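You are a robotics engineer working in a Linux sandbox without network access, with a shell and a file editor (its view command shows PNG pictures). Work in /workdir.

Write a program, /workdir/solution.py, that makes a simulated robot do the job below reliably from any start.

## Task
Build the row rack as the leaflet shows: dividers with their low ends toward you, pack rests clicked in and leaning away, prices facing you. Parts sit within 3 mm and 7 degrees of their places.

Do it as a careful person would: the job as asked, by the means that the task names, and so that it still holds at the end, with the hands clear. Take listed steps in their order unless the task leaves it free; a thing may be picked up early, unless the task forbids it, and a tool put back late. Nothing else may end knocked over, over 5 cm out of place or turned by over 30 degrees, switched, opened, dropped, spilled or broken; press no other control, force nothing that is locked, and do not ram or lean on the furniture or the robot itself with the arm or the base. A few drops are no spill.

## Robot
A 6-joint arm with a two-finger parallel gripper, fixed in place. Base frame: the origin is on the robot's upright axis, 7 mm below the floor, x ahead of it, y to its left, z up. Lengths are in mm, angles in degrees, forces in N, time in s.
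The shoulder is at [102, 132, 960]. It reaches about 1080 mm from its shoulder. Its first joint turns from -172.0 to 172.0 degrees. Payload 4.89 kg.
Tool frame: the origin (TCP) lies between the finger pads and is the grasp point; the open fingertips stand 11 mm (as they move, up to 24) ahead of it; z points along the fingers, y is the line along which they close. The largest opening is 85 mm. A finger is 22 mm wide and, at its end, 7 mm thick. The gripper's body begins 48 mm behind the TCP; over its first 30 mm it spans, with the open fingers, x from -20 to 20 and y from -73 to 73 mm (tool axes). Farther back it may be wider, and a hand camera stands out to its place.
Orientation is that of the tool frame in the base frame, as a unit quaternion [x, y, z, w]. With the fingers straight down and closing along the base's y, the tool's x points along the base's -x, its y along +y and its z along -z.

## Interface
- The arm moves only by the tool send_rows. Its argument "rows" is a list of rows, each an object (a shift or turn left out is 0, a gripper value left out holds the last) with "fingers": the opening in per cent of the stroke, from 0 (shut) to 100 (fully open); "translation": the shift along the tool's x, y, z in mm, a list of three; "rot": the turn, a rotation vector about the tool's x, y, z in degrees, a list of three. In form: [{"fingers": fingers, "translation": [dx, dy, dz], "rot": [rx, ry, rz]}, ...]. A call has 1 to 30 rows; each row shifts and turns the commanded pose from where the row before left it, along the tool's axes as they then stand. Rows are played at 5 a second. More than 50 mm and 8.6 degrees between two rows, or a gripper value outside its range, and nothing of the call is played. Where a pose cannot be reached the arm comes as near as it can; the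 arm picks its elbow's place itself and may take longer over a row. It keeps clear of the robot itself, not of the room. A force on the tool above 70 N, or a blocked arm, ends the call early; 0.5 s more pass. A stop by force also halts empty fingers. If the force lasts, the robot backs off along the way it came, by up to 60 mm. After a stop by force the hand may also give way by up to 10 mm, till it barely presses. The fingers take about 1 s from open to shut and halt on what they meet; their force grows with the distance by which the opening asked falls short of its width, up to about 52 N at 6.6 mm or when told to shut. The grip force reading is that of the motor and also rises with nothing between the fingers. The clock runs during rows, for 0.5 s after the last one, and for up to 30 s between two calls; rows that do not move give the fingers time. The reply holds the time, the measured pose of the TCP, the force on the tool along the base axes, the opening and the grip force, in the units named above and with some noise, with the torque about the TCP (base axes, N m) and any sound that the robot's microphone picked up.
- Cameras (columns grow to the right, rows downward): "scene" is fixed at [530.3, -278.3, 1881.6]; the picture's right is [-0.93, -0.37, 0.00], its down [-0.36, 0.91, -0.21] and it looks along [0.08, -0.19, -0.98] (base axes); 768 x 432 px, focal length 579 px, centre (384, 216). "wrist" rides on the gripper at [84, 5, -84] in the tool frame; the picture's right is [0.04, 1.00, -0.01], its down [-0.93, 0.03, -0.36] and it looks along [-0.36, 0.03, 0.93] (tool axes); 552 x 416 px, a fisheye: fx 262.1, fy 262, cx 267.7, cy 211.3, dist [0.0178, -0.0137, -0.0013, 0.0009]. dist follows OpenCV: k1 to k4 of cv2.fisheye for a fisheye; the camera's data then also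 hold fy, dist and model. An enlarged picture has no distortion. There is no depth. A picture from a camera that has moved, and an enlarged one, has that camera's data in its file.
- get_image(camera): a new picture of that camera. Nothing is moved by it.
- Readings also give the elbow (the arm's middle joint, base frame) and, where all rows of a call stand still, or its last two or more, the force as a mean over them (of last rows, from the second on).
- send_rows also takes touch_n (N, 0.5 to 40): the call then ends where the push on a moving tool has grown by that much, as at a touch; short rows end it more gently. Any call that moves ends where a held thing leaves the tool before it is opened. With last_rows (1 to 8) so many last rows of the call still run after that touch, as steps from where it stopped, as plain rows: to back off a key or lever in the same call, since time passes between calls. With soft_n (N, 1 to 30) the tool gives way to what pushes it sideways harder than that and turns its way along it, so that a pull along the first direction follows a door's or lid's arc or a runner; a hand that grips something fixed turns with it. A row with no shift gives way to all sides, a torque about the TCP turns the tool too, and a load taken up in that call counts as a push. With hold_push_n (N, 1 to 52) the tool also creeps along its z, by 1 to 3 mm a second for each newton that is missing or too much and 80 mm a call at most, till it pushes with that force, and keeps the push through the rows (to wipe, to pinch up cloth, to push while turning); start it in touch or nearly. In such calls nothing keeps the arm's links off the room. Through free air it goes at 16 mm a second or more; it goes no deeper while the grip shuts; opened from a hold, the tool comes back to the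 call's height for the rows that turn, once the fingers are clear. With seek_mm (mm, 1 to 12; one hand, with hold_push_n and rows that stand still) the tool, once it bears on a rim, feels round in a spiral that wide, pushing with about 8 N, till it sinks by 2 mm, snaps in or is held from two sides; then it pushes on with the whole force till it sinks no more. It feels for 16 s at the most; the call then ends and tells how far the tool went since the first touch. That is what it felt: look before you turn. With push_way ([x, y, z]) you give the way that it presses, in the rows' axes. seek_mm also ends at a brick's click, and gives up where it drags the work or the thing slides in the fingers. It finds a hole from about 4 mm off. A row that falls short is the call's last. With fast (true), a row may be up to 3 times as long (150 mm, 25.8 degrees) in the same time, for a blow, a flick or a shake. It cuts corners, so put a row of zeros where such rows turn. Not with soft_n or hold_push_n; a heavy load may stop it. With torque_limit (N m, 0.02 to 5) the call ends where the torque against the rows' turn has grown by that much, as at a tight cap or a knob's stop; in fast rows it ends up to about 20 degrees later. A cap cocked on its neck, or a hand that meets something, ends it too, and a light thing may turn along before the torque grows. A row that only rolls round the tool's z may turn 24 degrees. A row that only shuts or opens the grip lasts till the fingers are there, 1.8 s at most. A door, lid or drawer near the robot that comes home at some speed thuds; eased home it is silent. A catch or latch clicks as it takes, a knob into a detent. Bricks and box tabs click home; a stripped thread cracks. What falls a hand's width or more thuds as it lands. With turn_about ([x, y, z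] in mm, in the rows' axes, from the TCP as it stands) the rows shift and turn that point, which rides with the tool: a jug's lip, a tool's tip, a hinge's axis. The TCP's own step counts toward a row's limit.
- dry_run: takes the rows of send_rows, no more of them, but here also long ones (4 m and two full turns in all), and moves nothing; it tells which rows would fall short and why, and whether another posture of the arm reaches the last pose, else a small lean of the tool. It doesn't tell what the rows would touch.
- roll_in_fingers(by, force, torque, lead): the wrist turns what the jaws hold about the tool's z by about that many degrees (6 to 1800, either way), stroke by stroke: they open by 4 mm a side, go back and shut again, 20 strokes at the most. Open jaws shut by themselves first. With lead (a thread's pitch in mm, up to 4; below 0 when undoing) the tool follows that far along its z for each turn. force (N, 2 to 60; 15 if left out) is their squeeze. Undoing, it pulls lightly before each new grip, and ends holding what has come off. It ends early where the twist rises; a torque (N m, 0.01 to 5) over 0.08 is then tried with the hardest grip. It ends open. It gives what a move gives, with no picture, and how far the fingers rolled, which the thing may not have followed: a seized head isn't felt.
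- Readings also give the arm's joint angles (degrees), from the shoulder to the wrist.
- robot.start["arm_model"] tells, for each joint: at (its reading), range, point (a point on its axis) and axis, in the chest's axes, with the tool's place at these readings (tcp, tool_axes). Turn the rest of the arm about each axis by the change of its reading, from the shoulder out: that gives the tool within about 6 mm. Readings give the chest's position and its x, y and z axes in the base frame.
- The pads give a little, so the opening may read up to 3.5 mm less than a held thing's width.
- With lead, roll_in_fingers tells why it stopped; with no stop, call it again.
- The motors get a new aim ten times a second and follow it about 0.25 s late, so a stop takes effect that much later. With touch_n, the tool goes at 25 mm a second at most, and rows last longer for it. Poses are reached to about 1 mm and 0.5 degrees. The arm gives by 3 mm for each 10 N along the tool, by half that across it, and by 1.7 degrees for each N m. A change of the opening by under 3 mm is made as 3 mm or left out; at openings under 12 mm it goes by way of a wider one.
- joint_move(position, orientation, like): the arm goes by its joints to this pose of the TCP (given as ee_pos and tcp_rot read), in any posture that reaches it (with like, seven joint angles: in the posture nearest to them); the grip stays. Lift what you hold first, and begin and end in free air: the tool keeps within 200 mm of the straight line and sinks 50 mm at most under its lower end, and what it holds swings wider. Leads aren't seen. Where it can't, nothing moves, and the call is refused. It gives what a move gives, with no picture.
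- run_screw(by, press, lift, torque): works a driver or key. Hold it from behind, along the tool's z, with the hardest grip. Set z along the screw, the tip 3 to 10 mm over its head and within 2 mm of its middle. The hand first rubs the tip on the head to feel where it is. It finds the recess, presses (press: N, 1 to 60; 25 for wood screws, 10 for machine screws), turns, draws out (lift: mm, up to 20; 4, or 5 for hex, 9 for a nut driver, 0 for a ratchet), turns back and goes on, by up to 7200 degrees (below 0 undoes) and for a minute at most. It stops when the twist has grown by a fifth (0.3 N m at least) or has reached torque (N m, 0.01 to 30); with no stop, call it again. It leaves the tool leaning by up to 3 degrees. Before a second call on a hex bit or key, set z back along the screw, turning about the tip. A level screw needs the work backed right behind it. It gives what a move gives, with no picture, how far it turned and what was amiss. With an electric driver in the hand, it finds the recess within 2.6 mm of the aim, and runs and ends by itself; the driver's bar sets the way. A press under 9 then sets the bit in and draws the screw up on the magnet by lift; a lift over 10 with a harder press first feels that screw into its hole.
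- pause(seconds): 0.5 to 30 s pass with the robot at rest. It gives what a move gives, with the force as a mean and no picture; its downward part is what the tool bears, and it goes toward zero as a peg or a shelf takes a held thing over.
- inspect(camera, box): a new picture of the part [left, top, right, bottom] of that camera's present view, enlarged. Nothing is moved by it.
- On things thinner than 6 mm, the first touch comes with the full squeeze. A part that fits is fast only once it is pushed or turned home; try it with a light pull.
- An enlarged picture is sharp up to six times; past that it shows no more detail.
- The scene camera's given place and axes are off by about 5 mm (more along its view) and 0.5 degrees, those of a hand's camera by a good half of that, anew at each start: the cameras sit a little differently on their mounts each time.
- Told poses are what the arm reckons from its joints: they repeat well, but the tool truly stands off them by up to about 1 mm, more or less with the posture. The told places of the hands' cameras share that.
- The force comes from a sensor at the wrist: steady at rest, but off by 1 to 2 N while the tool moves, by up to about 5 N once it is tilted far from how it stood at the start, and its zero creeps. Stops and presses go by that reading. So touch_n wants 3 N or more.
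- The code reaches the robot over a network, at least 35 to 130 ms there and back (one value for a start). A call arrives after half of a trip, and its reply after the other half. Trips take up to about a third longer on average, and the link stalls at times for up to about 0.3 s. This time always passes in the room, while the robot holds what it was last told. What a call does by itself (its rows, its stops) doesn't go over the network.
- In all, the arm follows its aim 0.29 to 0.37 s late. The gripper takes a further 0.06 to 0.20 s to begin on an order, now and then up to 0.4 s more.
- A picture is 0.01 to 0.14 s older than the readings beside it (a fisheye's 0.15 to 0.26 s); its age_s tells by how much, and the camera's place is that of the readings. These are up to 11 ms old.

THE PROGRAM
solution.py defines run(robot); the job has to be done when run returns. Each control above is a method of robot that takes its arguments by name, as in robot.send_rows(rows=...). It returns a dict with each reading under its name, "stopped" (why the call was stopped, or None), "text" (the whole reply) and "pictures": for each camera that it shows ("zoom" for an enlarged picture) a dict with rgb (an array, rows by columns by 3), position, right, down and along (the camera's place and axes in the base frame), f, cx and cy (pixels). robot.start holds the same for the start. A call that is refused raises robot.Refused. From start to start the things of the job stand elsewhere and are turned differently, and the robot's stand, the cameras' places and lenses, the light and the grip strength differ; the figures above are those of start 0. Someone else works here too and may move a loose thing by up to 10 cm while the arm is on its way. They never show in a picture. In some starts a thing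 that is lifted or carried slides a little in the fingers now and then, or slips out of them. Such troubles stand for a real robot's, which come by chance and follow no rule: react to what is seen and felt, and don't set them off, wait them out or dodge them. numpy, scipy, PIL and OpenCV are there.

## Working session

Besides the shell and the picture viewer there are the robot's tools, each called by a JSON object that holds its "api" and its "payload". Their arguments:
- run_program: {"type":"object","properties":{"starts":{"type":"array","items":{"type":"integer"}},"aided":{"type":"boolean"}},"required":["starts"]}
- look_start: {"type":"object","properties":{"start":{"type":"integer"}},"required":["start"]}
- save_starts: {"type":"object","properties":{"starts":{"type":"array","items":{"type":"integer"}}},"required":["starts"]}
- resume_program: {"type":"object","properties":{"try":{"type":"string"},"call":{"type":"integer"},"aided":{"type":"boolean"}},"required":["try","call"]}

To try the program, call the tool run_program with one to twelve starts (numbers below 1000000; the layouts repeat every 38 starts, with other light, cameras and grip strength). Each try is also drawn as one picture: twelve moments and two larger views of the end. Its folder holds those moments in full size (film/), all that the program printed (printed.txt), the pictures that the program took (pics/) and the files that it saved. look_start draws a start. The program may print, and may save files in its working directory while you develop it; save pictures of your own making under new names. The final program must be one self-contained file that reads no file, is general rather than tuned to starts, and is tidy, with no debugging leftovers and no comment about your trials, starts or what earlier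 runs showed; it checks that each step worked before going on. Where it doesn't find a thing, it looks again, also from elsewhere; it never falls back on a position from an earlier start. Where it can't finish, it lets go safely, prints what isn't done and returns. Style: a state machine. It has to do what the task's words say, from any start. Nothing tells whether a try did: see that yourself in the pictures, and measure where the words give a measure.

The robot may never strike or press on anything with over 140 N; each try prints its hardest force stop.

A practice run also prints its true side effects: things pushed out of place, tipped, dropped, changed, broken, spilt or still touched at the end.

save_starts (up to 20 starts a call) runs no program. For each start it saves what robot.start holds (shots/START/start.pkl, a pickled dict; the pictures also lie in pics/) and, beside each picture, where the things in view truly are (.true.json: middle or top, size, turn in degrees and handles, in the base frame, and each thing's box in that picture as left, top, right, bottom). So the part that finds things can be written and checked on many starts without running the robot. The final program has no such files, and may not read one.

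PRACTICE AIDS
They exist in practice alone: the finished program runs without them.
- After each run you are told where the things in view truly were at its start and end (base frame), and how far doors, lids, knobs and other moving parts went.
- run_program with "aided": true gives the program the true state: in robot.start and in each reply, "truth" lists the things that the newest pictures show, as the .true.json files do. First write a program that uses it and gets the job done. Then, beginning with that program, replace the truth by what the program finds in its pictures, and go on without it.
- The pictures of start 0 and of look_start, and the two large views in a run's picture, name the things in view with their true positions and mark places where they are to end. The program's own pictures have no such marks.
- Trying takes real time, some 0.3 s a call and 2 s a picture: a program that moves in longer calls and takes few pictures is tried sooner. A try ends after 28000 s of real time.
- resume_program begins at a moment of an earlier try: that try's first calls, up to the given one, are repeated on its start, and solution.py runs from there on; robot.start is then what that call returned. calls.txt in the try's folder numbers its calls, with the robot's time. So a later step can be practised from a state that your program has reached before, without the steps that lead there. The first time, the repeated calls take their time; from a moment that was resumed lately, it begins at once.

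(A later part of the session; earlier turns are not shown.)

View /tmp/m.png

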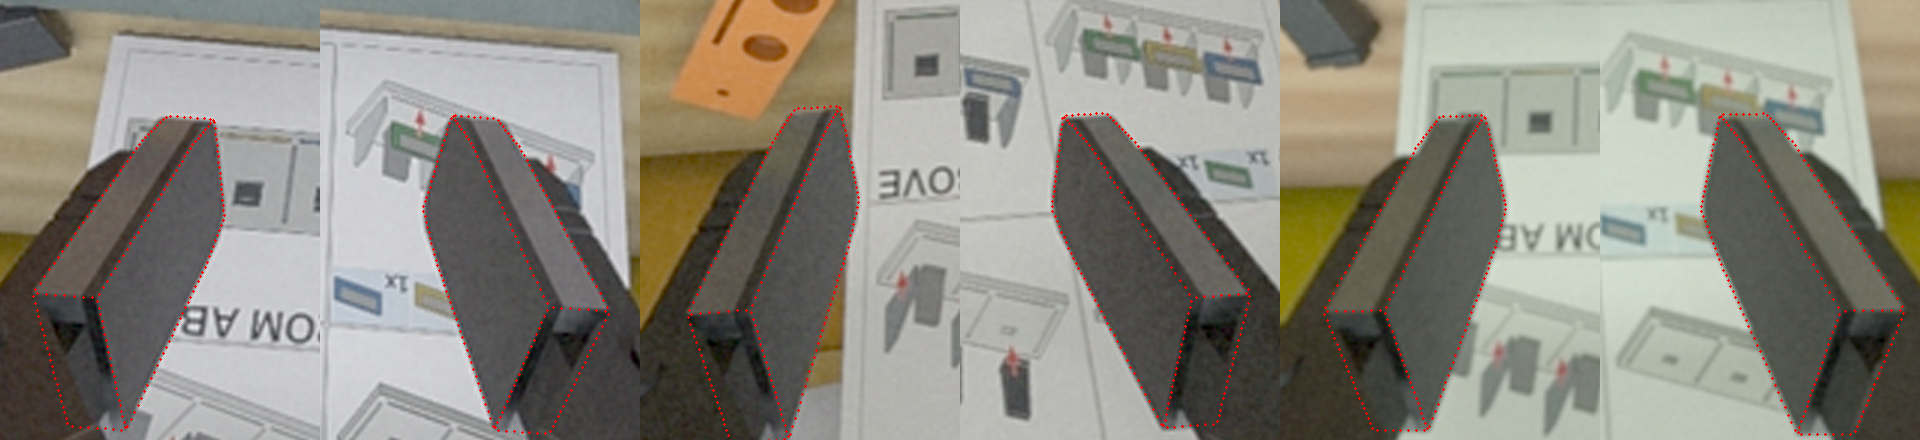

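```bash
cd /workdir && ls && wc -l src/*.py dev/*.py && cat src/10_geom.py
```

```text
dev
lay.py
mont.py
ortho_all.py
pics
runs
shots
solution.py
src
start0
   207 src/10_geom.py
   170 src/20_arm.py
   280 src/30_vision.py
   144 src/40_kit.py
   205 src/50_world.py
   100 src/60_survey.py
   136 src/65_find.py
    94 src/70_plan.py
    92 dev/arm_old.py
    10 dev/collect.py
    47 dev/ex2_lib.py
    45 dev/ex3.py
     9 dev/ex3_lib.py
    20 dev/ex4.py
    29 dev/ex5.py
    53 dev/ex6.py
    49 dev/ex_base.py
    29 dev/fit1.py
    29 dev/fit2.py
     6 dev/fit3.py
   147 dev/geom_old.py
    11 dev/hook.py
     9 dev/layouts.py
    15 dev/leaf.py
    36 dev/lib.py
    15 dev/ortho.py
     4 dev/rep.py
    66 dev/shapefit.py
     8 dev/t_base.py
    17 dev/t_blob.py
    12 dev/t_board.py
    17 dev/t_col.py
    15 dev/t_dims.py
    13 dev/t_fail.py
    34 dev/t_fing.py
    16 dev/t_leaf.py
     6 dev/t_off.py
    23 dev/t_plan.py
     4 dev/t_show.py
    15 dev/t_stock.py
    11 dev/t_survey.py
    12 dev/tops.py
    14 dev/truth.py
  2274 total
import functools
import itertools

import cv2
import numpy as np
from scipy import ndimage
from scipy.optimize import least_squares
from scipy.spatial import ConvexHull
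from scipy.spatial.transform import Rotation

X, Y, Z = np.eye(3)


class Trouble(Exception):
    """A step did not work out."""


class Dropped(Trouble):
    """The part is no longer between the fingers."""


# --------------------------------------------------------------------------- poses (4 x 4, mm and degrees)

def unit(v):
    v = np.asarray(v, float)
    return v / np.maximum(np.linalg.norm(v, axis=-1, keepdims=True), 1e-9)


def dot(a, b):
    return (a * b).sum(axis=-1)


def ramp(value, zero, one):
    return np.clip((value - zero) / (one - zero), 0, 1)


def pose(rotation=None, position=(0, 0, 0)):
    T = np.eye(4)
    if rotation is not None:
        T[:3, :3] = rotation
    T[:3, 3] = position
    return T


def frame(x, z, position=(0, 0, 0)):
    return pose(np.column_stack([x, np.cross(z, x), z]), position)


def shift(x=0.0, y=0.0, z=0.0):
    return pose(None, (x, y, z))


def turn(rotvec):
    return pose(cv2.Rodrigues(np.radians(np.asarray(rotvec, float)))[0])


def rotvec_of(T):
    return Rotation.from_matrix(T[:3, :3]).as_rotvec(degrees=True)


def twist(six):
    """The pose made of a shift (first three values) and a rotation vector (next three)."""
    return shift(*six[:3]) @ turn(six[3:6])


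def inverse(T):
    return np.linalg.inv(T)


def apply(T, points):
    """Points moved by one pose, or by each of a stack of poses."""
    moved = np.asarray(points, float) @ np.swapaxes(T[..., :3, :3], -1, -2)
    return moved + (T[:, None, :3, 3] if T.ndim == 3 and moved.ndim == 3 else T[..., :3, 3])


def gap(A, B):
    """Distance and angle between two poses."""
    D = inverse(A) @ B
    return np.linalg.norm(D[:3, 3]), np.degrees(np.arccos(np.clip((np.trace(D) - 2) / 2, -1, 1)))


def blend(A, B, share):
    T = A @ turn(share * rotvec_of(inverse(A) @ B))
    T[:3, 3] = A[:3, 3] + share * (B[:3, 3] - A[:3, 3])
    return T


def heading(v):
    return np.degrees(np.arctan2(v[1], v[0]))


def levelled(T):
    return shift(*T[:3, 3]) @ turn(Z * heading(T[:3, 0]))


def angle_between(a, b):
    return np.degrees(np.arccos(np.clip(dot(unit(a), unit(b)), -1, 1)))


def grid(x, y, z):
    return np.array(list(itertools.product(x, y, z)), float)


def disc(radius, step):
    """Level offsets within a radius."""
    steps = np.arange(-(radius // step), radius // step + 1) * step
    offsets = grid(steps, steps, [0])
    return offsets[np.linalg.norm(offsets, axis=1) <= radius]


# --------------------------------------------------------------------------- shapes

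def block(cx, cy, length, width, z):
    return grid((cx - length / 2, cx + length / 2), (cy - width / 2, cy + width / 2), z)


def rim(cx, cy, length, width, z):
    return block(cx, cy, length, width, (z,))[[0, 1, 3, 2]]


def rounded(corners):
    """Outline of a convex polygon given as (x, y, corner radius)."""
    corners = np.array(corners, float)
    outline = []
    for i, (x, y, radius) in enumerate(corners):
        here = np.array([x, y])
        a, b = unit(corners[i - 1, :2] - here), unit(corners[(i + 1) % len(corners), :2] - here)
        half = np.arccos(a @ b) / 2
        centre = here + unit(a + b) * radius / np.sin(half)
        first, last = (here + d * radius / np.tan(half) - centre for d in (a, b))
        outline += [centre + radius * unit(first + t * (last - first)) for t in np.linspace(0, 1, 5 if radius else 1)]
    return np.array(outline)


class Shape:
    """Convex solids with holes in their tops, and points along the edges that a camera can make out."""

    def __init__(self, solids, rims=(), spacing=3.0, scale=1.0):
        self.scale = scale
        self.solids = [scale * np.asarray(solid, float) for solid in solids]
        self.rims = [scale * loop for loop in rims]
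        self.corners = np.vstack(self.solids)
        self.middle = (self.corners.min(axis=0) + self.corners.max(axis=0)) / 2
        self.radius = np.linalg.norm(self.corners - self.middle, axis=1).max()
        self.planes, edges = [], []
        for solid in self.solids:
            hull = ConvexHull(solid)
            self.planes.append(np.unique(hull.equations.round(5), axis=0))
            for i, j in ((i, j) for i, row in enumerate(hull.neighbors) for j in row if j > i):
                first, second = hull.equations[i, :3], hull.equations[j, :3]
                if first @ second < 0.9999:
                    a, b = np.intersect1d(hull.simplices[i], hull.simplices[j])
                    edges.append((solid[a], solid[b], first, second))
        for loop in self.rims:
            edges += [(a, b, Z, unit(np.cross(b - a, Z))) for a, b in zip(loop, np.roll(loop, -1, axis=0))]
        rows = []
        for a, b, first, second in edges:
            count = int(round(np.linalg.norm(b - a) / spacing))
            rows += [(a + (b - a) * (i + 0.5) / count, unit(b - a), first, second) for i in range(count)]
        self.points, self.tangents, self.side_a, self.side_b = (np.array(column) for column in zip(*rows))
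        self.sharp = dot(self.side_a, self.side_b) < 0.85
        self.on_top = np.maximum(self.side_a[:, 2], self.side_b[:, 2]) > 0.999

    def distance(self, points):
        """About how far points (in the shape's frame) lie outside the shape; negative inside."""
        return np.min([(points @ p[:, :3].T + p[:, 3]).max(axis=-1) for p in self.planes], axis=0)

    def hides(self, eye, points, grow=-0.15):
        """Which points (in the shape's frame) the shape hides from the eye."""
        hidden = False
        for planes in self.planes:
            start = points @ planes[:, :3].T + planes[:, 3] - grow
            slope = (eye - points) @ planes[:, :3].T + 1e-9
            cross = -start / slope
            enter = np.where(slope < 0, cross, 0).max(axis=-1, initial=0)
            leave = np.where(slope > 0, cross, 1).min(axis=-1)
            hidden = hidden | ((enter < leave) & (leave < 1))
        return hidden

    def salience(self, eye):
        """How well each edge point shows from the eye: 1 on an outline, less on a crease, 0 if hidden."""
        sight = unit(eye - self.points)
        a, b = dot(sight, self.side_a), dot(sight, self.side_b)
        shown = (np.maximum(a, b) > 0) & ~self.hides(eye, self.points)
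        return shown * np.where(np.minimum(a, b) < 0, 1.0, 0.4 * self.sharp)


class Thing:
    """A shape at a pose."""

    def __init__(self, shape, T):
        self.shape, self.T = shape, T

    @property
    def middle(self):
        return apply(self.T, self.shape.middle)

    @property
    def corners(self):
        return apply(self.T, self.shape.corners)

    def hides(self, eye, points, grow=0.3):
        eye, points = (apply(inverse(self.T), p) for p in (eye, points))
        near = np.linalg.norm(np.cross(unit(points - eye), self.shape.middle - eye), axis=-1) < self.shape.radius + grow
        if near.any():
            near[near] = self.shape.hides(eye, points[near], grow)
        return near
```

```bash
cd /workdir && cat src/20_arm.py src/30_vision.py
```

```text
# --------------------------------------------------------------------------- the arm and the hand

STROKE = 85.0                 # largest opening of the fingers
PAD = 22.0                    # width of a finger
CLEARANCE = 12.0              # how much wider than a part the fingers are opened
ROW_MM, ROW_DEG = 40.0, 7.5   # longest step of one row
LINK_RADIUS = 62.0            # spheres of this size wrap the forearm and the wrist
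STILL = {"translation": [0, 0, 0]}


class Kinematics:
    """Closed-form kinematics of the six-joint arm, elbow up, for stacks of poses; lengths from the arm model."""

    def __init__(self, start):
        model = start["arm_model"]
        points = np.delete(np.array(model["point"], float), 2, axis=0) + start["chest position"]
        axes = unit(np.delete(np.array(model["axis"], float), 2, axis=0))
        tcp = np.array(model["tcp"]) + start["chest position"]
        self.origin = points[0]
        self.upper, self.fore = (np.linalg.norm(np.cross(points[i + 1] - points[i], axes[1])) for i in (1, 2))
        self.side = (points[4] - self.origin) @ axes[1]
        self.link = abs((tcp - points[4]) @ axes[4])
        self.tool = (tcp - points[4]) @ axes[5]
        self.low, self.high = np.delete(np.array(model["range"], float), 2, axis=0).T + [[2.5], [-2.5]]
        self.low[[2, 4]], self.high[4] = (14.0, 18.0), 162.0   # clear of the stretched elbow and wrist

    @staticmethod
    def _axes(q1, pitch):
        out = np.cos(q1)[:, None] * X + np.sin(q1)[:, None] * Y
        return out, np.cross(Z, out), out * np.cos(pitch)[:, None] - Z * np.sin(pitch)[:, None]

    def _links(self, q):
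        q1, q2, q3, q4 = np.radians(q[:, :4]).T
        out, across, link = self._axes(q1, q2 + q3 - q4)
        elbow = self.origin + self.upper * (out * np.sin(q2)[:, None] + Z * np.cos(q2)[:, None])
        wrist = elbow + self.fore * (out * np.sin(q2 + q3)[:, None] + Z * np.cos(q2 + q3)[:, None])
        return elbow, wrist, across, link

    def forward(self, q):
        _, wrist, across, link = self._links(q)
        q5, q6 = np.radians(q[:, 4:]).T[..., None]
        z = across * np.cos(q5) - np.cross(link, across) * np.sin(q5)
        x = -link * np.cos(q6) - np.cross(z, link) * np.sin(q6)
        tcp = wrist + self.side * across + self.link * link + self.tool * z
        return np.array([frame(*row) for row in zip(x, z, tcp)])

    def solve(self, poses):
        """Joint angles for tool poses, and the degrees left to the nearest limit (negative: out of reach)."""
        x, y, z, tcp = np.moveaxis(poses[:, :3], 2, 0)
        centre = tcp - self.tool * z - self.origin
        radius = np.maximum(np.hypot(centre[:, 0], centre[:, 1]), self.side)
        q1 = np.arctan2(centre[:, 1], centre[:, 0]) - np.arcsin(self.side / radius)
        pitch = np.arctan2(-z[:, 0] * np.cos(q1) - z[:, 1] * np.sin(q1), -z[:, 2])
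        out, across, link = self._axes(q1, pitch)
        far, up = dot(centre - self.link * link, out), (centre - self.link * link)[:, 2]
        bend = np.clip((far ** 2 + up ** 2 - self.upper ** 2 - self.fore ** 2) / (2 * self.upper * self.fore), -1, 1)
        q3 = np.arccos(bend)
        q2 = np.arctan2(far, up) - np.arctan2(self.fore * np.sin(q3), self.upper + self.fore * bend)
        q5, q6 = np.arccos(np.clip(dot(z, across), -1, 1)), np.arctan2(dot(y, link), -dot(x, link))
        q = np.degrees(np.column_stack([q1, q2, q3, q2 + q3 - pitch, q5, q6]))
        off_stand = np.minimum(far - 140, np.maximum(up + 103, far - 300)) / 3   # the wrist clears the robot's stand
        return q, np.minimum(np.minimum(q - self.low, self.high - q).min(axis=1), off_stand)

    def spheres(self, q):
        """Centres of the spheres along the forearm and the wrist."""
        elbow, wrist, across, link = self._links(q)
        centres = [elbow + t * (wrist - elbow) for t in np.linspace(0, 1, 7)]
        centres += [wrist + 0.5 * self.side * across]
        centres += [wrist + self.side * across + t * self.link * link for t in (0, 0.5, 1)]
        return np.stack(centres, axis=1)


def tip_ahead(opening):
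    """How far the fingertips stand ahead of the TCP."""
    return np.sqrt(57.15 ** 2 - (opening / 2 - 5.3) ** 2) - 32.6


class Hand:
    """The gripper's outline in the tool frame, with the fingers anywhere between two openings."""

    def __init__(self, camera, narrow, wide):
        def fingers(profile):
            return [[(s * x, side * (opening / 2 + y), tip_ahead(opening) - back)
                     for opening in (narrow, wide) for x, y, back in profile for s in (-1, 1)] for side in (-1, 1)]

        pads = fingers([(11, 0, 0), (11, 7, 0), (11, 0, 38), (11, 7, 38)])
        backs = fingers([(7.5, 7, 5), (7.5, 13, 11), (7.5, 7, 50), (7.5, 31, 45), (7.5, 33, 52)])
        links = fingers([(19.5, 0, 41), (19.5, 5, 37), (19.5, 13, 38), (13.5, 32, 45), (19.5, 0, 52)])
        links = [np.vstack([link, grid((-19.5, 19.5), (side * 8, side * 68), [-85])])
                 for link, side in zip(links, (-1, 1))]
        ring = np.radians(np.arange(0, 360, 22.5))
        body = [[(r * np.cos(a), r * np.sin(a), z) for a in ring for r, z in ((43, -80), (43, -190), (46, -290))],
                np.vstack([block(0, 0, 60, 50, [-48]), block(0, 0, 86, 70, [-56, -80])]),
                grid((-55, -30), (-14, 14), (-115, -74)),
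                grid((30, camera[0] + 24), (camera[1] - 17, camera[1] + 17), (camera[2] - 30, camera[2] + 9))]
        self.shape = Shape(pads + backs + links + body, spacing=50)
        near, far = Shape(pads + backs, spacing=4), Shape(links + body, spacing=14)
        self.finger_points, self.body_points = (np.vstack([s.points, s.corners]) for s in (near, far))


class Arm:
    """Sends the tool along poses and keeps the newest readings."""

    def __init__(self, robot):
        self.robot = robot
        self.kinematics = Kinematics(robot.start)
        self.read(robot.start)
        self.aim, self.doubt = self.tool, 0.0   # the commanded pose, and how little it is to be trusted
        self.camera = inverse(self.tool) @ camera_pose(robot.start["pictures"]["wrist"])
        self._hand = functools.lru_cache(None)(functools.partial(Hand, self.camera[:3, 3]))

    def hand(self, narrow, wide=None):
        return self._hand(round(narrow), round(narrow if wide is None else wide))

    def read(self, reply):
        self.tool = pose(Rotation.from_quat(reply["tcp_rot"]).as_matrix(), reply["ee_pos"])
        self.joints = np.delete(np.array(reply["joint angles"], float), 2)
        self.force = np.array(reply.get("mean force", reply["force"]), float)
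        self.opening = reply["opening"]
        self.stopped = reply.get("stopped") or ""
        self.heard = str(reply.get("heard", ""))

    def send(self, rows, **options):
        try:
            reply = self.robot.send_rows(rows=rows, **options)
        except self.robot.Refused as refusal:
            raise Trouble(f"a move was refused ({refusal})") from refusal
        self.read(reply)
        if self.stopped or "hold_push_n" in options or "out of reach" in reply["text"]:
            self.aim, self.doubt = self.tool, 1.0
        if "left the tool" in self.stopped:
            raise Dropped("the part slipped out of the fingers")
        if "out of reach" in reply["text"]:
            raise Trouble("the arm fell short of its aim")
        if self.stopped and not options:
            raise Trouble(f"the arm was {self.stopped}")

    def follow(self, poses, opening=None, settle=2, **options):
        """Passes through the poses, one row each, and tells whether a touch ended the move."""
        rows = []
        for before, after in zip([self.aim, *poses], poses):
            step = inverse(before) @ after
            rows.append({"translation": step[:3, 3].tolist(), "rot": rotvec_of(step).tolist()})
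        if opening is not None:
            rows[0]["fingers"] = 100 * min(opening / STROKE, 1.0)
        rows += [STILL] * settle
        for i in range(0, len(rows), 30):
            self.send(rows[i:i + 30], **options)
            if self.stopped:
                return True
            self.aim = poses[:i + 30][-1]
        return False

    def steps(self, start, end, mm=ROW_MM):
        distance, angle = gap(start, end)
        count = int(max(distance / mm, angle / ROW_DEG)) + 1
        return [blend(start, end, (i + 1) / count) for i in range(count)]

    def line(self, T, mm=15.0, **options):
        return self.follow(self.steps(self.aim, T, mm), **options)

    def settle_aim(self):
        """In free air the tool stands where it is commanded, so its readings correct a doubtful aim."""
        self.aim = blend(self.aim, self.tool, self.doubt)
        self.doubt /= 1 + self.doubt

    def grip(self, opening):
        self.send([{"fingers": 100 * min(opening / STROKE, 1.0)}])


# --------------------------------------------------------------------------- pictures

BINS = 8          # edge directions that the coarse search tells apart
BORDER = 120      # cells of padding round an evidence map
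UNSEEN = 0.3      # evidence granted to an edge that no picture shows


def camera_pose(picture):
    axes = np.column_stack([picture["right"], picture["down"], picture["along"]])
    return pose(Rotation.from_matrix(axes).as_matrix(), picture["position"])


def sample(image, uv):
    """The image's values at a table of sub-pixel places."""
    uv = uv.astype(np.float32)
    return cv2.remap(image, uv[..., 0], uv[..., 1], cv2.INTER_LINEAR, borderMode=cv2.BORDER_REPLICATE)


class View:
    """A picture without distortion, its camera, and what of the robot stands in its way."""

    def __init__(self, picture, mount, tint, arm):
        self.rgb = np.asarray(picture["rgb"], np.float32)
        self.tone = np.sqrt(self.rgb + 4)
        self.size = np.array(self.rgb.shape[1::-1])
        self.f, self.centre = picture["f"], np.array([picture["cx"], picture["cy"]]) - 0.5
        self.told, self.mount, self.tint = camera_pose(picture), mount, tint
        self.in_front = [Thing(arm.hand(arm.opening).shape, arm.tool)]
        self.spheres = arm.kinematics.spheres(arm.joints[None])[0]

    @property
    def camera(self):
        return self.told @ twist(self.mount)

    @property
    def eye(self):
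        return self.camera[:3, 3]

    def project(self, points, camera=None):
        seen = apply(inverse(self.camera if camera is None else camera), points)
        return self.f * seen[..., :2] / np.maximum(seen[..., 2:], 1) + self.centre

    def rays(self, uv):
        return np.insert((uv - self.centre) / self.f, 2, 1, axis=-1) @ self.camera[:3, :3].T

    def magnification(self, point):
        """Pixels to a millimetre at a point."""
        return self.f / max(apply(inverse(self.camera), point)[2], 0.5 * np.linalg.norm(point - self.eye))

    def shows(self, points, others=()):
        """Which points lie in the picture with neither the robot nor other things before them."""
        uv, eye = self.project(points), self.eye
        shown = np.all((uv > 3) & (uv < self.size - 4), axis=-1)
        points = points[shown]
        along = unit(points - eye) @ (self.spheres - eye).T
        beside = dot(self.spheres - eye, self.spheres - eye) - along ** 2
        clear = ~np.any((along > 0) & (beside < LINK_RADIUS ** 2), axis=-1)
        for thing in self.in_front:
            clear &= ~thing.hides(eye, points, grow=1.0)
        for thing in others:
            clear &= ~thing.hides(eye, points)
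        shown[shown] = clear
        return shown

    def colours(self, points):
        uv = np.clip(np.round(self.project(points)), 0, self.size - 1).astype(int)
        return self.rgb[uv[..., 1], uv[..., 0]] / self.tint

    def evidence(self, likeness, cell):
        """Coarse maps (0 to 255) of the edges in each direction, and last of a likeness, in cells of some pixels."""
        def shrink(image):
            image = cv2.GaussianBlur(image, (0, 0), max(0.45 * cell, 0.6))
            size = tuple(np.ceil(self.size / cell).astype(int).tolist())
            return cv2.warpAffine(image, np.eye(2, 3) / cell, size, borderMode=cv2.BORDER_REPLICATE)

        tone = shrink(self.tone)
        gx, gy = (cv2.Sobel(tone, cv2.CV_32F, *order) / 4 for order in ((1, 0), (0, 1)))
        xx, xy, yy = dot(gx, gx), dot(gx, gy), dot(gy, gy)
        strength = np.sqrt(np.hypot(xx - yy, 2 * xy))
        strength = np.maximum(strength - 0.75 * cv2.GaussianBlur(strength, (0, 0), 1.5), 0)
        strength = strength / (strength + 0.45)
        direction = np.arctan2(2 * xy, xx - yy) / 2
        maps = [strength * np.cos(direction - np.pi * b / BINS) ** 8 for b in range(BINS)]
        maps = [np.maximum(m, 0.7 * cv2.dilate(m, None)) for m in maps] + [likeness(shrink(self.rgb) / self.tint)]
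        maps = np.pad(maps, ((0, 0), (BORDER, BORDER), (BORDER, BORDER)), constant_values=UNSEEN)
        return (255 * maps).astype(np.uint8)

    def edges_near(self, uv, normals, reach, darkening):
        """Offsets (pixels) and strengths of the best edges along the normals; some have to darken that way."""
        step = max(1.0, reach / 12)
        tone = cv2.GaussianBlur(self.tone, (0, 0), 0.8 * step)
        offsets = np.arange(-int(reach / step) - 2, int(reach / step) + 3) * step
        line = uv[:, None] + normals[:, None] * offsets[:, None]
        profile = sum(sample(tone, line + aside * normals[:, None, ::-1] * (1, -1)) for aside in (-2.5, 0, 2.5)) / 3
        slope = profile[:, 2:] - profile[:, :-2]
        strength = np.linalg.norm(slope, axis=2)
        left, mid, right = strength[:, :-2], strength[:, 1:-1], strength[:, 2:]
        peak = (mid >= left) & (mid >= right) & ~(darkening[:, None] & (slope[:, 1:-1].sum(axis=2) > 0))
        best = (peak * np.sqrt(mid) * np.exp(-(offsets[2:-2] / reach) ** 2)).argmax(axis=1)
        left, mid, right, peak = (a[np.arange(len(best)), best] for a in (left, mid, right, peak))
        between = np.clip(0.5 * (left - right) / np.minimum(left - 2 * mid + right, -1e-6), -1, 1)
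        return offsets[2:-2][best] + step * between, mid * peak


class Eyes:
    """Takes enlarged pictures of places, and keeps how each camera is found to sit and to tint what it sees."""

    def __init__(self, robot, arm):
        self.robot, self.arm = robot, arm
        self.lenses = robot.start["pictures"]
        self.mounts = {"wrist": np.zeros(6), "scene": np.zeros(6)}
        self.tints = {"wrist": np.ones(3), "scene": np.ones(3)}

    @property
    def scene_camera(self):
        return camera_pose(self.lenses["scene"]) @ twist(self.mounts["scene"])

    def pixels(self, camera, points):
        """Where points fall in a camera's whole picture, and that picture's size."""
        lens = self.lenses[camera]
        seen = apply(inverse(self.scene_camera if camera == "scene" else self.arm.tool @ self.arm.camera), points)
        angle = np.minimum(np.arctan2(np.linalg.norm(seen[..., :2], axis=-1), seen[..., 2]), 0.9)
        radius = np.tan(angle) if camera == "scene" else angle
        uv = lens["f"] * unit(seen[..., :2]) * radius[..., None] + (lens["cx"], lens["cy"])
        return uv, np.array(np.shape(lens["rgb"])[1::-1])

    def view(self, camera, picture):
        return View(picture, self.mounts[camera], self.tints[camera], self.arm)

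    def whole_scene(self):
        return self.view("scene", self.robot.get_image(camera="scene")["pictures"]["scene"])

    def zoom(self, camera, points, margin=10.0):
        """An enlarged picture that holds the points with some millimetres around them."""
        around = np.reshape(points, (-1, 1, 3)) + margin * np.vstack([np.eye(3), -np.eye(3)])
        uv, size = self.pixels(camera, around.reshape(-1, 3))
        low, high = np.clip(uv.min(axis=0), 0, size), np.clip(uv.max(axis=0), 0, size)
        widest = size if camera == "scene" else np.full(2, 0.9 * size.min())
        half = widest / 2 * np.clip(((high - low) / widest).max(), 0.17, 1)
        centre = np.clip((low + high) / 2, half, size - half)
        box = np.round([*(centre - half), *(centre + half)]).astype(int).tolist()
        return self.view(camera, self.robot.inspect(camera=camera, box=box)["pictures"]["zoom"])


# --------------------------------------------------------------------------- matching shapes to pictures

def outline_in(view, shape, T, others, camera=None):
    """The edge points of a shape that a view shows: their numbers, weights, pixels and outward normals."""
    weights = shape.salience(apply(inverse(T), view.eye))
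    points = apply(T, shape.points)
    chosen = np.flatnonzero(weights)
    chosen = chosen[view.shows(points[chosen], others)]
    uv, along, out = (view.project(points[chosen] + d[chosen] @ T[:3, :3].T, camera)
                      for d in (0 * points, shape.tangents, (shape.side_a + shape.side_b) * (1, 1, 0)))
    normals = unit(along - uv)[:, ::-1] * (1, -1)
    return chosen, weights[chosen], uv, normals * np.where(dot(normals, out - uv) < 0, -1, 1)[:, None]


def fit(views, shape, model, sigma, reaches, others=(), white=False):
    """Fits unknowns x with the spreads sigma to the edges seen; model(x) gives the shape's and the cameras' poses.

    Edges are looked for within each of the reaches (mm) in turn. A white shape's top outshines what borders it.
    """
    sigma = np.asarray(sigma, float)
    x = np.zeros(len(sigma))
    for reach in reaches:
        T, cameras = model(x)
        matches = []
        for i, view in enumerate(views):
            chosen, weights, uv, normals = outline_in(view, shape, T, others, cameras[i])
            if len(chosen):
                zoom = view.magnification(apply(T, shape.points[chosen].mean(axis=0)))
                offsets, strength = view.edges_near(uv, normals, max(2.5, reach * zoom), shape.on_top[chosen] & white)
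                weights = np.where(shape.on_top[chosen], 1.0, 0.2) if white else weights
                matches.append((i, shape.points[chosen], uv + normals * offsets[:, None], normals / max(zoom, 2.0),
                                weights * ramp(strength, 0.1, 0.5)))
        if not matches:
            break

        def misses(values):
            placed, seen_from = model(values)
            return np.concatenate([dot(views[j].project(apply(placed, points), seen_from[j]) - found, across)
                                   for j, points, found, across, _ in matches])

        trust = np.concatenate([match[-1] for match in matches])
        miss = misses(x)
        slopes = np.column_stack([(misses(x + 1e-3 * axis) - miss) / 1e-3 for axis in np.eye(len(x))])
        for _ in range(4):
            weighted = slopes.T * (2 * trust / (1 + (miss / (0.7 * reach)) ** 2) ** 2)
            step = np.linalg.solve(weighted @ slopes + np.diag(sigma ** -2), weighted @ miss + x / sigma ** 2)
            x, miss = x - step, miss - slopes @ step
    return x


def refine(views, shape, T, sigma, reaches, others=(), white=False):
    """The pose near T that fits the pictures; sigma is the freedom along and about the shape's own axes."""
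    cameras = [view.camera for view in views]

    def model(x):
        return T @ shift(*shape.middle) @ twist(x) @ shift(*-shape.middle), cameras

    return model(fit(views, shape, model, sigma, reaches, others, white))[0]


def support(views, shape, T, others=(), white=False, slack=0.7):
    """The share of a shape's visible edges that the pictures bear out to within some slack (mm)."""
    found, expected = 0.0, 5.0
    for view in views:
        chosen, weights, uv, normals = outline_in(view, shape, T, others)
        if len(chosen):
            pixels = max(1.0, slack * view.magnification(apply(T, shape.points[chosen].mean(axis=0))))
            offsets, strength = view.edges_near(uv, normals, 3 * pixels, shape.on_top[chosen] & white)
            found += weights @ (ramp(np.abs(offsets), 1.6 * pixels, 0.8 * pixels) * ramp(strength, 0.15, 0.45))
            expected += weights.sum()
    return found / expected


def clearest(views, point, count):
    """The views that show a point's surroundings largest."""
    around = point + grid((-20, 20), (-20, 20), [0])
    worth = [view.shows(around).mean() * view.magnification(point) for view in views]
    return [views[i] for i in np.argsort(worth)[::-1][:count] if worth[i] > 0]


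def resemblance(views, likeness, points, others=()):
    """The mean likeness with which the pictures show each of some points."""
    total, count = np.zeros(len(points)), np.full(len(points), 0.3)
    for view in views:
        shown = view.shows(points, others)
        total += shown * likeness(view.colours(points))
        count += shown
    return total / count


def search(views, shape, likeness, poses, offsets, cell, others=(), keep=6, count=72):
    """Tries each pose at each offset against coarse edge and colour maps; gives the best that differ."""
    poses = np.asarray(poses)
    middles = apply(poses, shape.middle)
    middle = middles.mean(axis=0)
    inner = shape.points[np.linspace(0, len(shape.points) - 1, count // 3).astype(int)]
    inner = apply(poses, 0.6 * inner + 0.4 * shape.points.mean(axis=0))
    tangents = shape.tangents @ np.swapaxes(poses[:, :3, :3], 1, 2)
    points, rows = apply(poses, shape.points), np.arange(len(poses))[:, None]
    counted = np.full((len(poses), len(offsets)), count / 3, np.float32)
    total = 255 * UNSEEN * counted
    for view in views:
        uv = view.project(middle + offsets)
        inside = np.flatnonzero(np.all((uv > 0) & (uv < view.size), axis=1))
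        if not len(inside):
            continue
        focus = middle + offsets[inside].mean(axis=0)
        pixels = max(cell * view.magnification(focus), 0.8)
        maps = view.evidence(likeness, pixels)
        stride = np.array([1, maps.shape[2]])
        tiles = np.round((middle + offsets[inside] - focus) / min(0.18 * np.linalg.norm(focus - view.eye), 100 * cell))
        for tile in np.unique(tiles, axis=0):
            members = inside[np.all(tiles == tile, axis=1)]
            here = offsets[members].mean(axis=0)
            salience = shape.salience(apply(inverse(poses), view.eye - here)[:, None]).cumsum(axis=1)
            chosen = np.array([np.searchsorted(row, (np.arange(count) + 0.5) / count * row[-1]) for row in salience])
            probes = np.concatenate([points[rows, chosen], inner], axis=1) + here
            at = view.project(probes)
            along = view.project(probes[:, :count] + tangents[rows, chosen]) - at[:, :count]
            layer = np.full(at.shape[:2], BINS)
            layer[:, :count] = np.round(np.arctan2(along[..., 0], -along[..., 1]) * BINS / np.pi) % BINS
            cells = layer * maps[0].size + np.round(at / pixels + BORDER).astype(int) @ stride
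            moves = view.project(middles[:, None] + offsets[members]) - view.project(middles[:, None] + here)
            moves = np.round(moves / pixels).astype(int) @ stride
            for i, shown in enumerate(view.shows(probes, others)):
                total[i, members] += maps.take(cells[i, shown, None] + moves[i], mode="clip").sum(0, np.uint16)
                counted[i, members] += shown.sum()
    scores, best = total / counted / 255, []
    while len(best) < keep and scores.max() > 0:
        i, j = np.unravel_index(scores.argmax(), scores.shape)
        best.append((float(scores[i, j]), shift(*offsets[j]) @ poses[i]))
        turned = np.abs(poses[:, :3, :3] - poses[i, :3, :3]).max(axis=(1, 2))
        scores[np.ix_(turned < 0.3, np.linalg.norm(offsets - offsets[j], axis=1) < 4 * cell)] = 0
    return best
```

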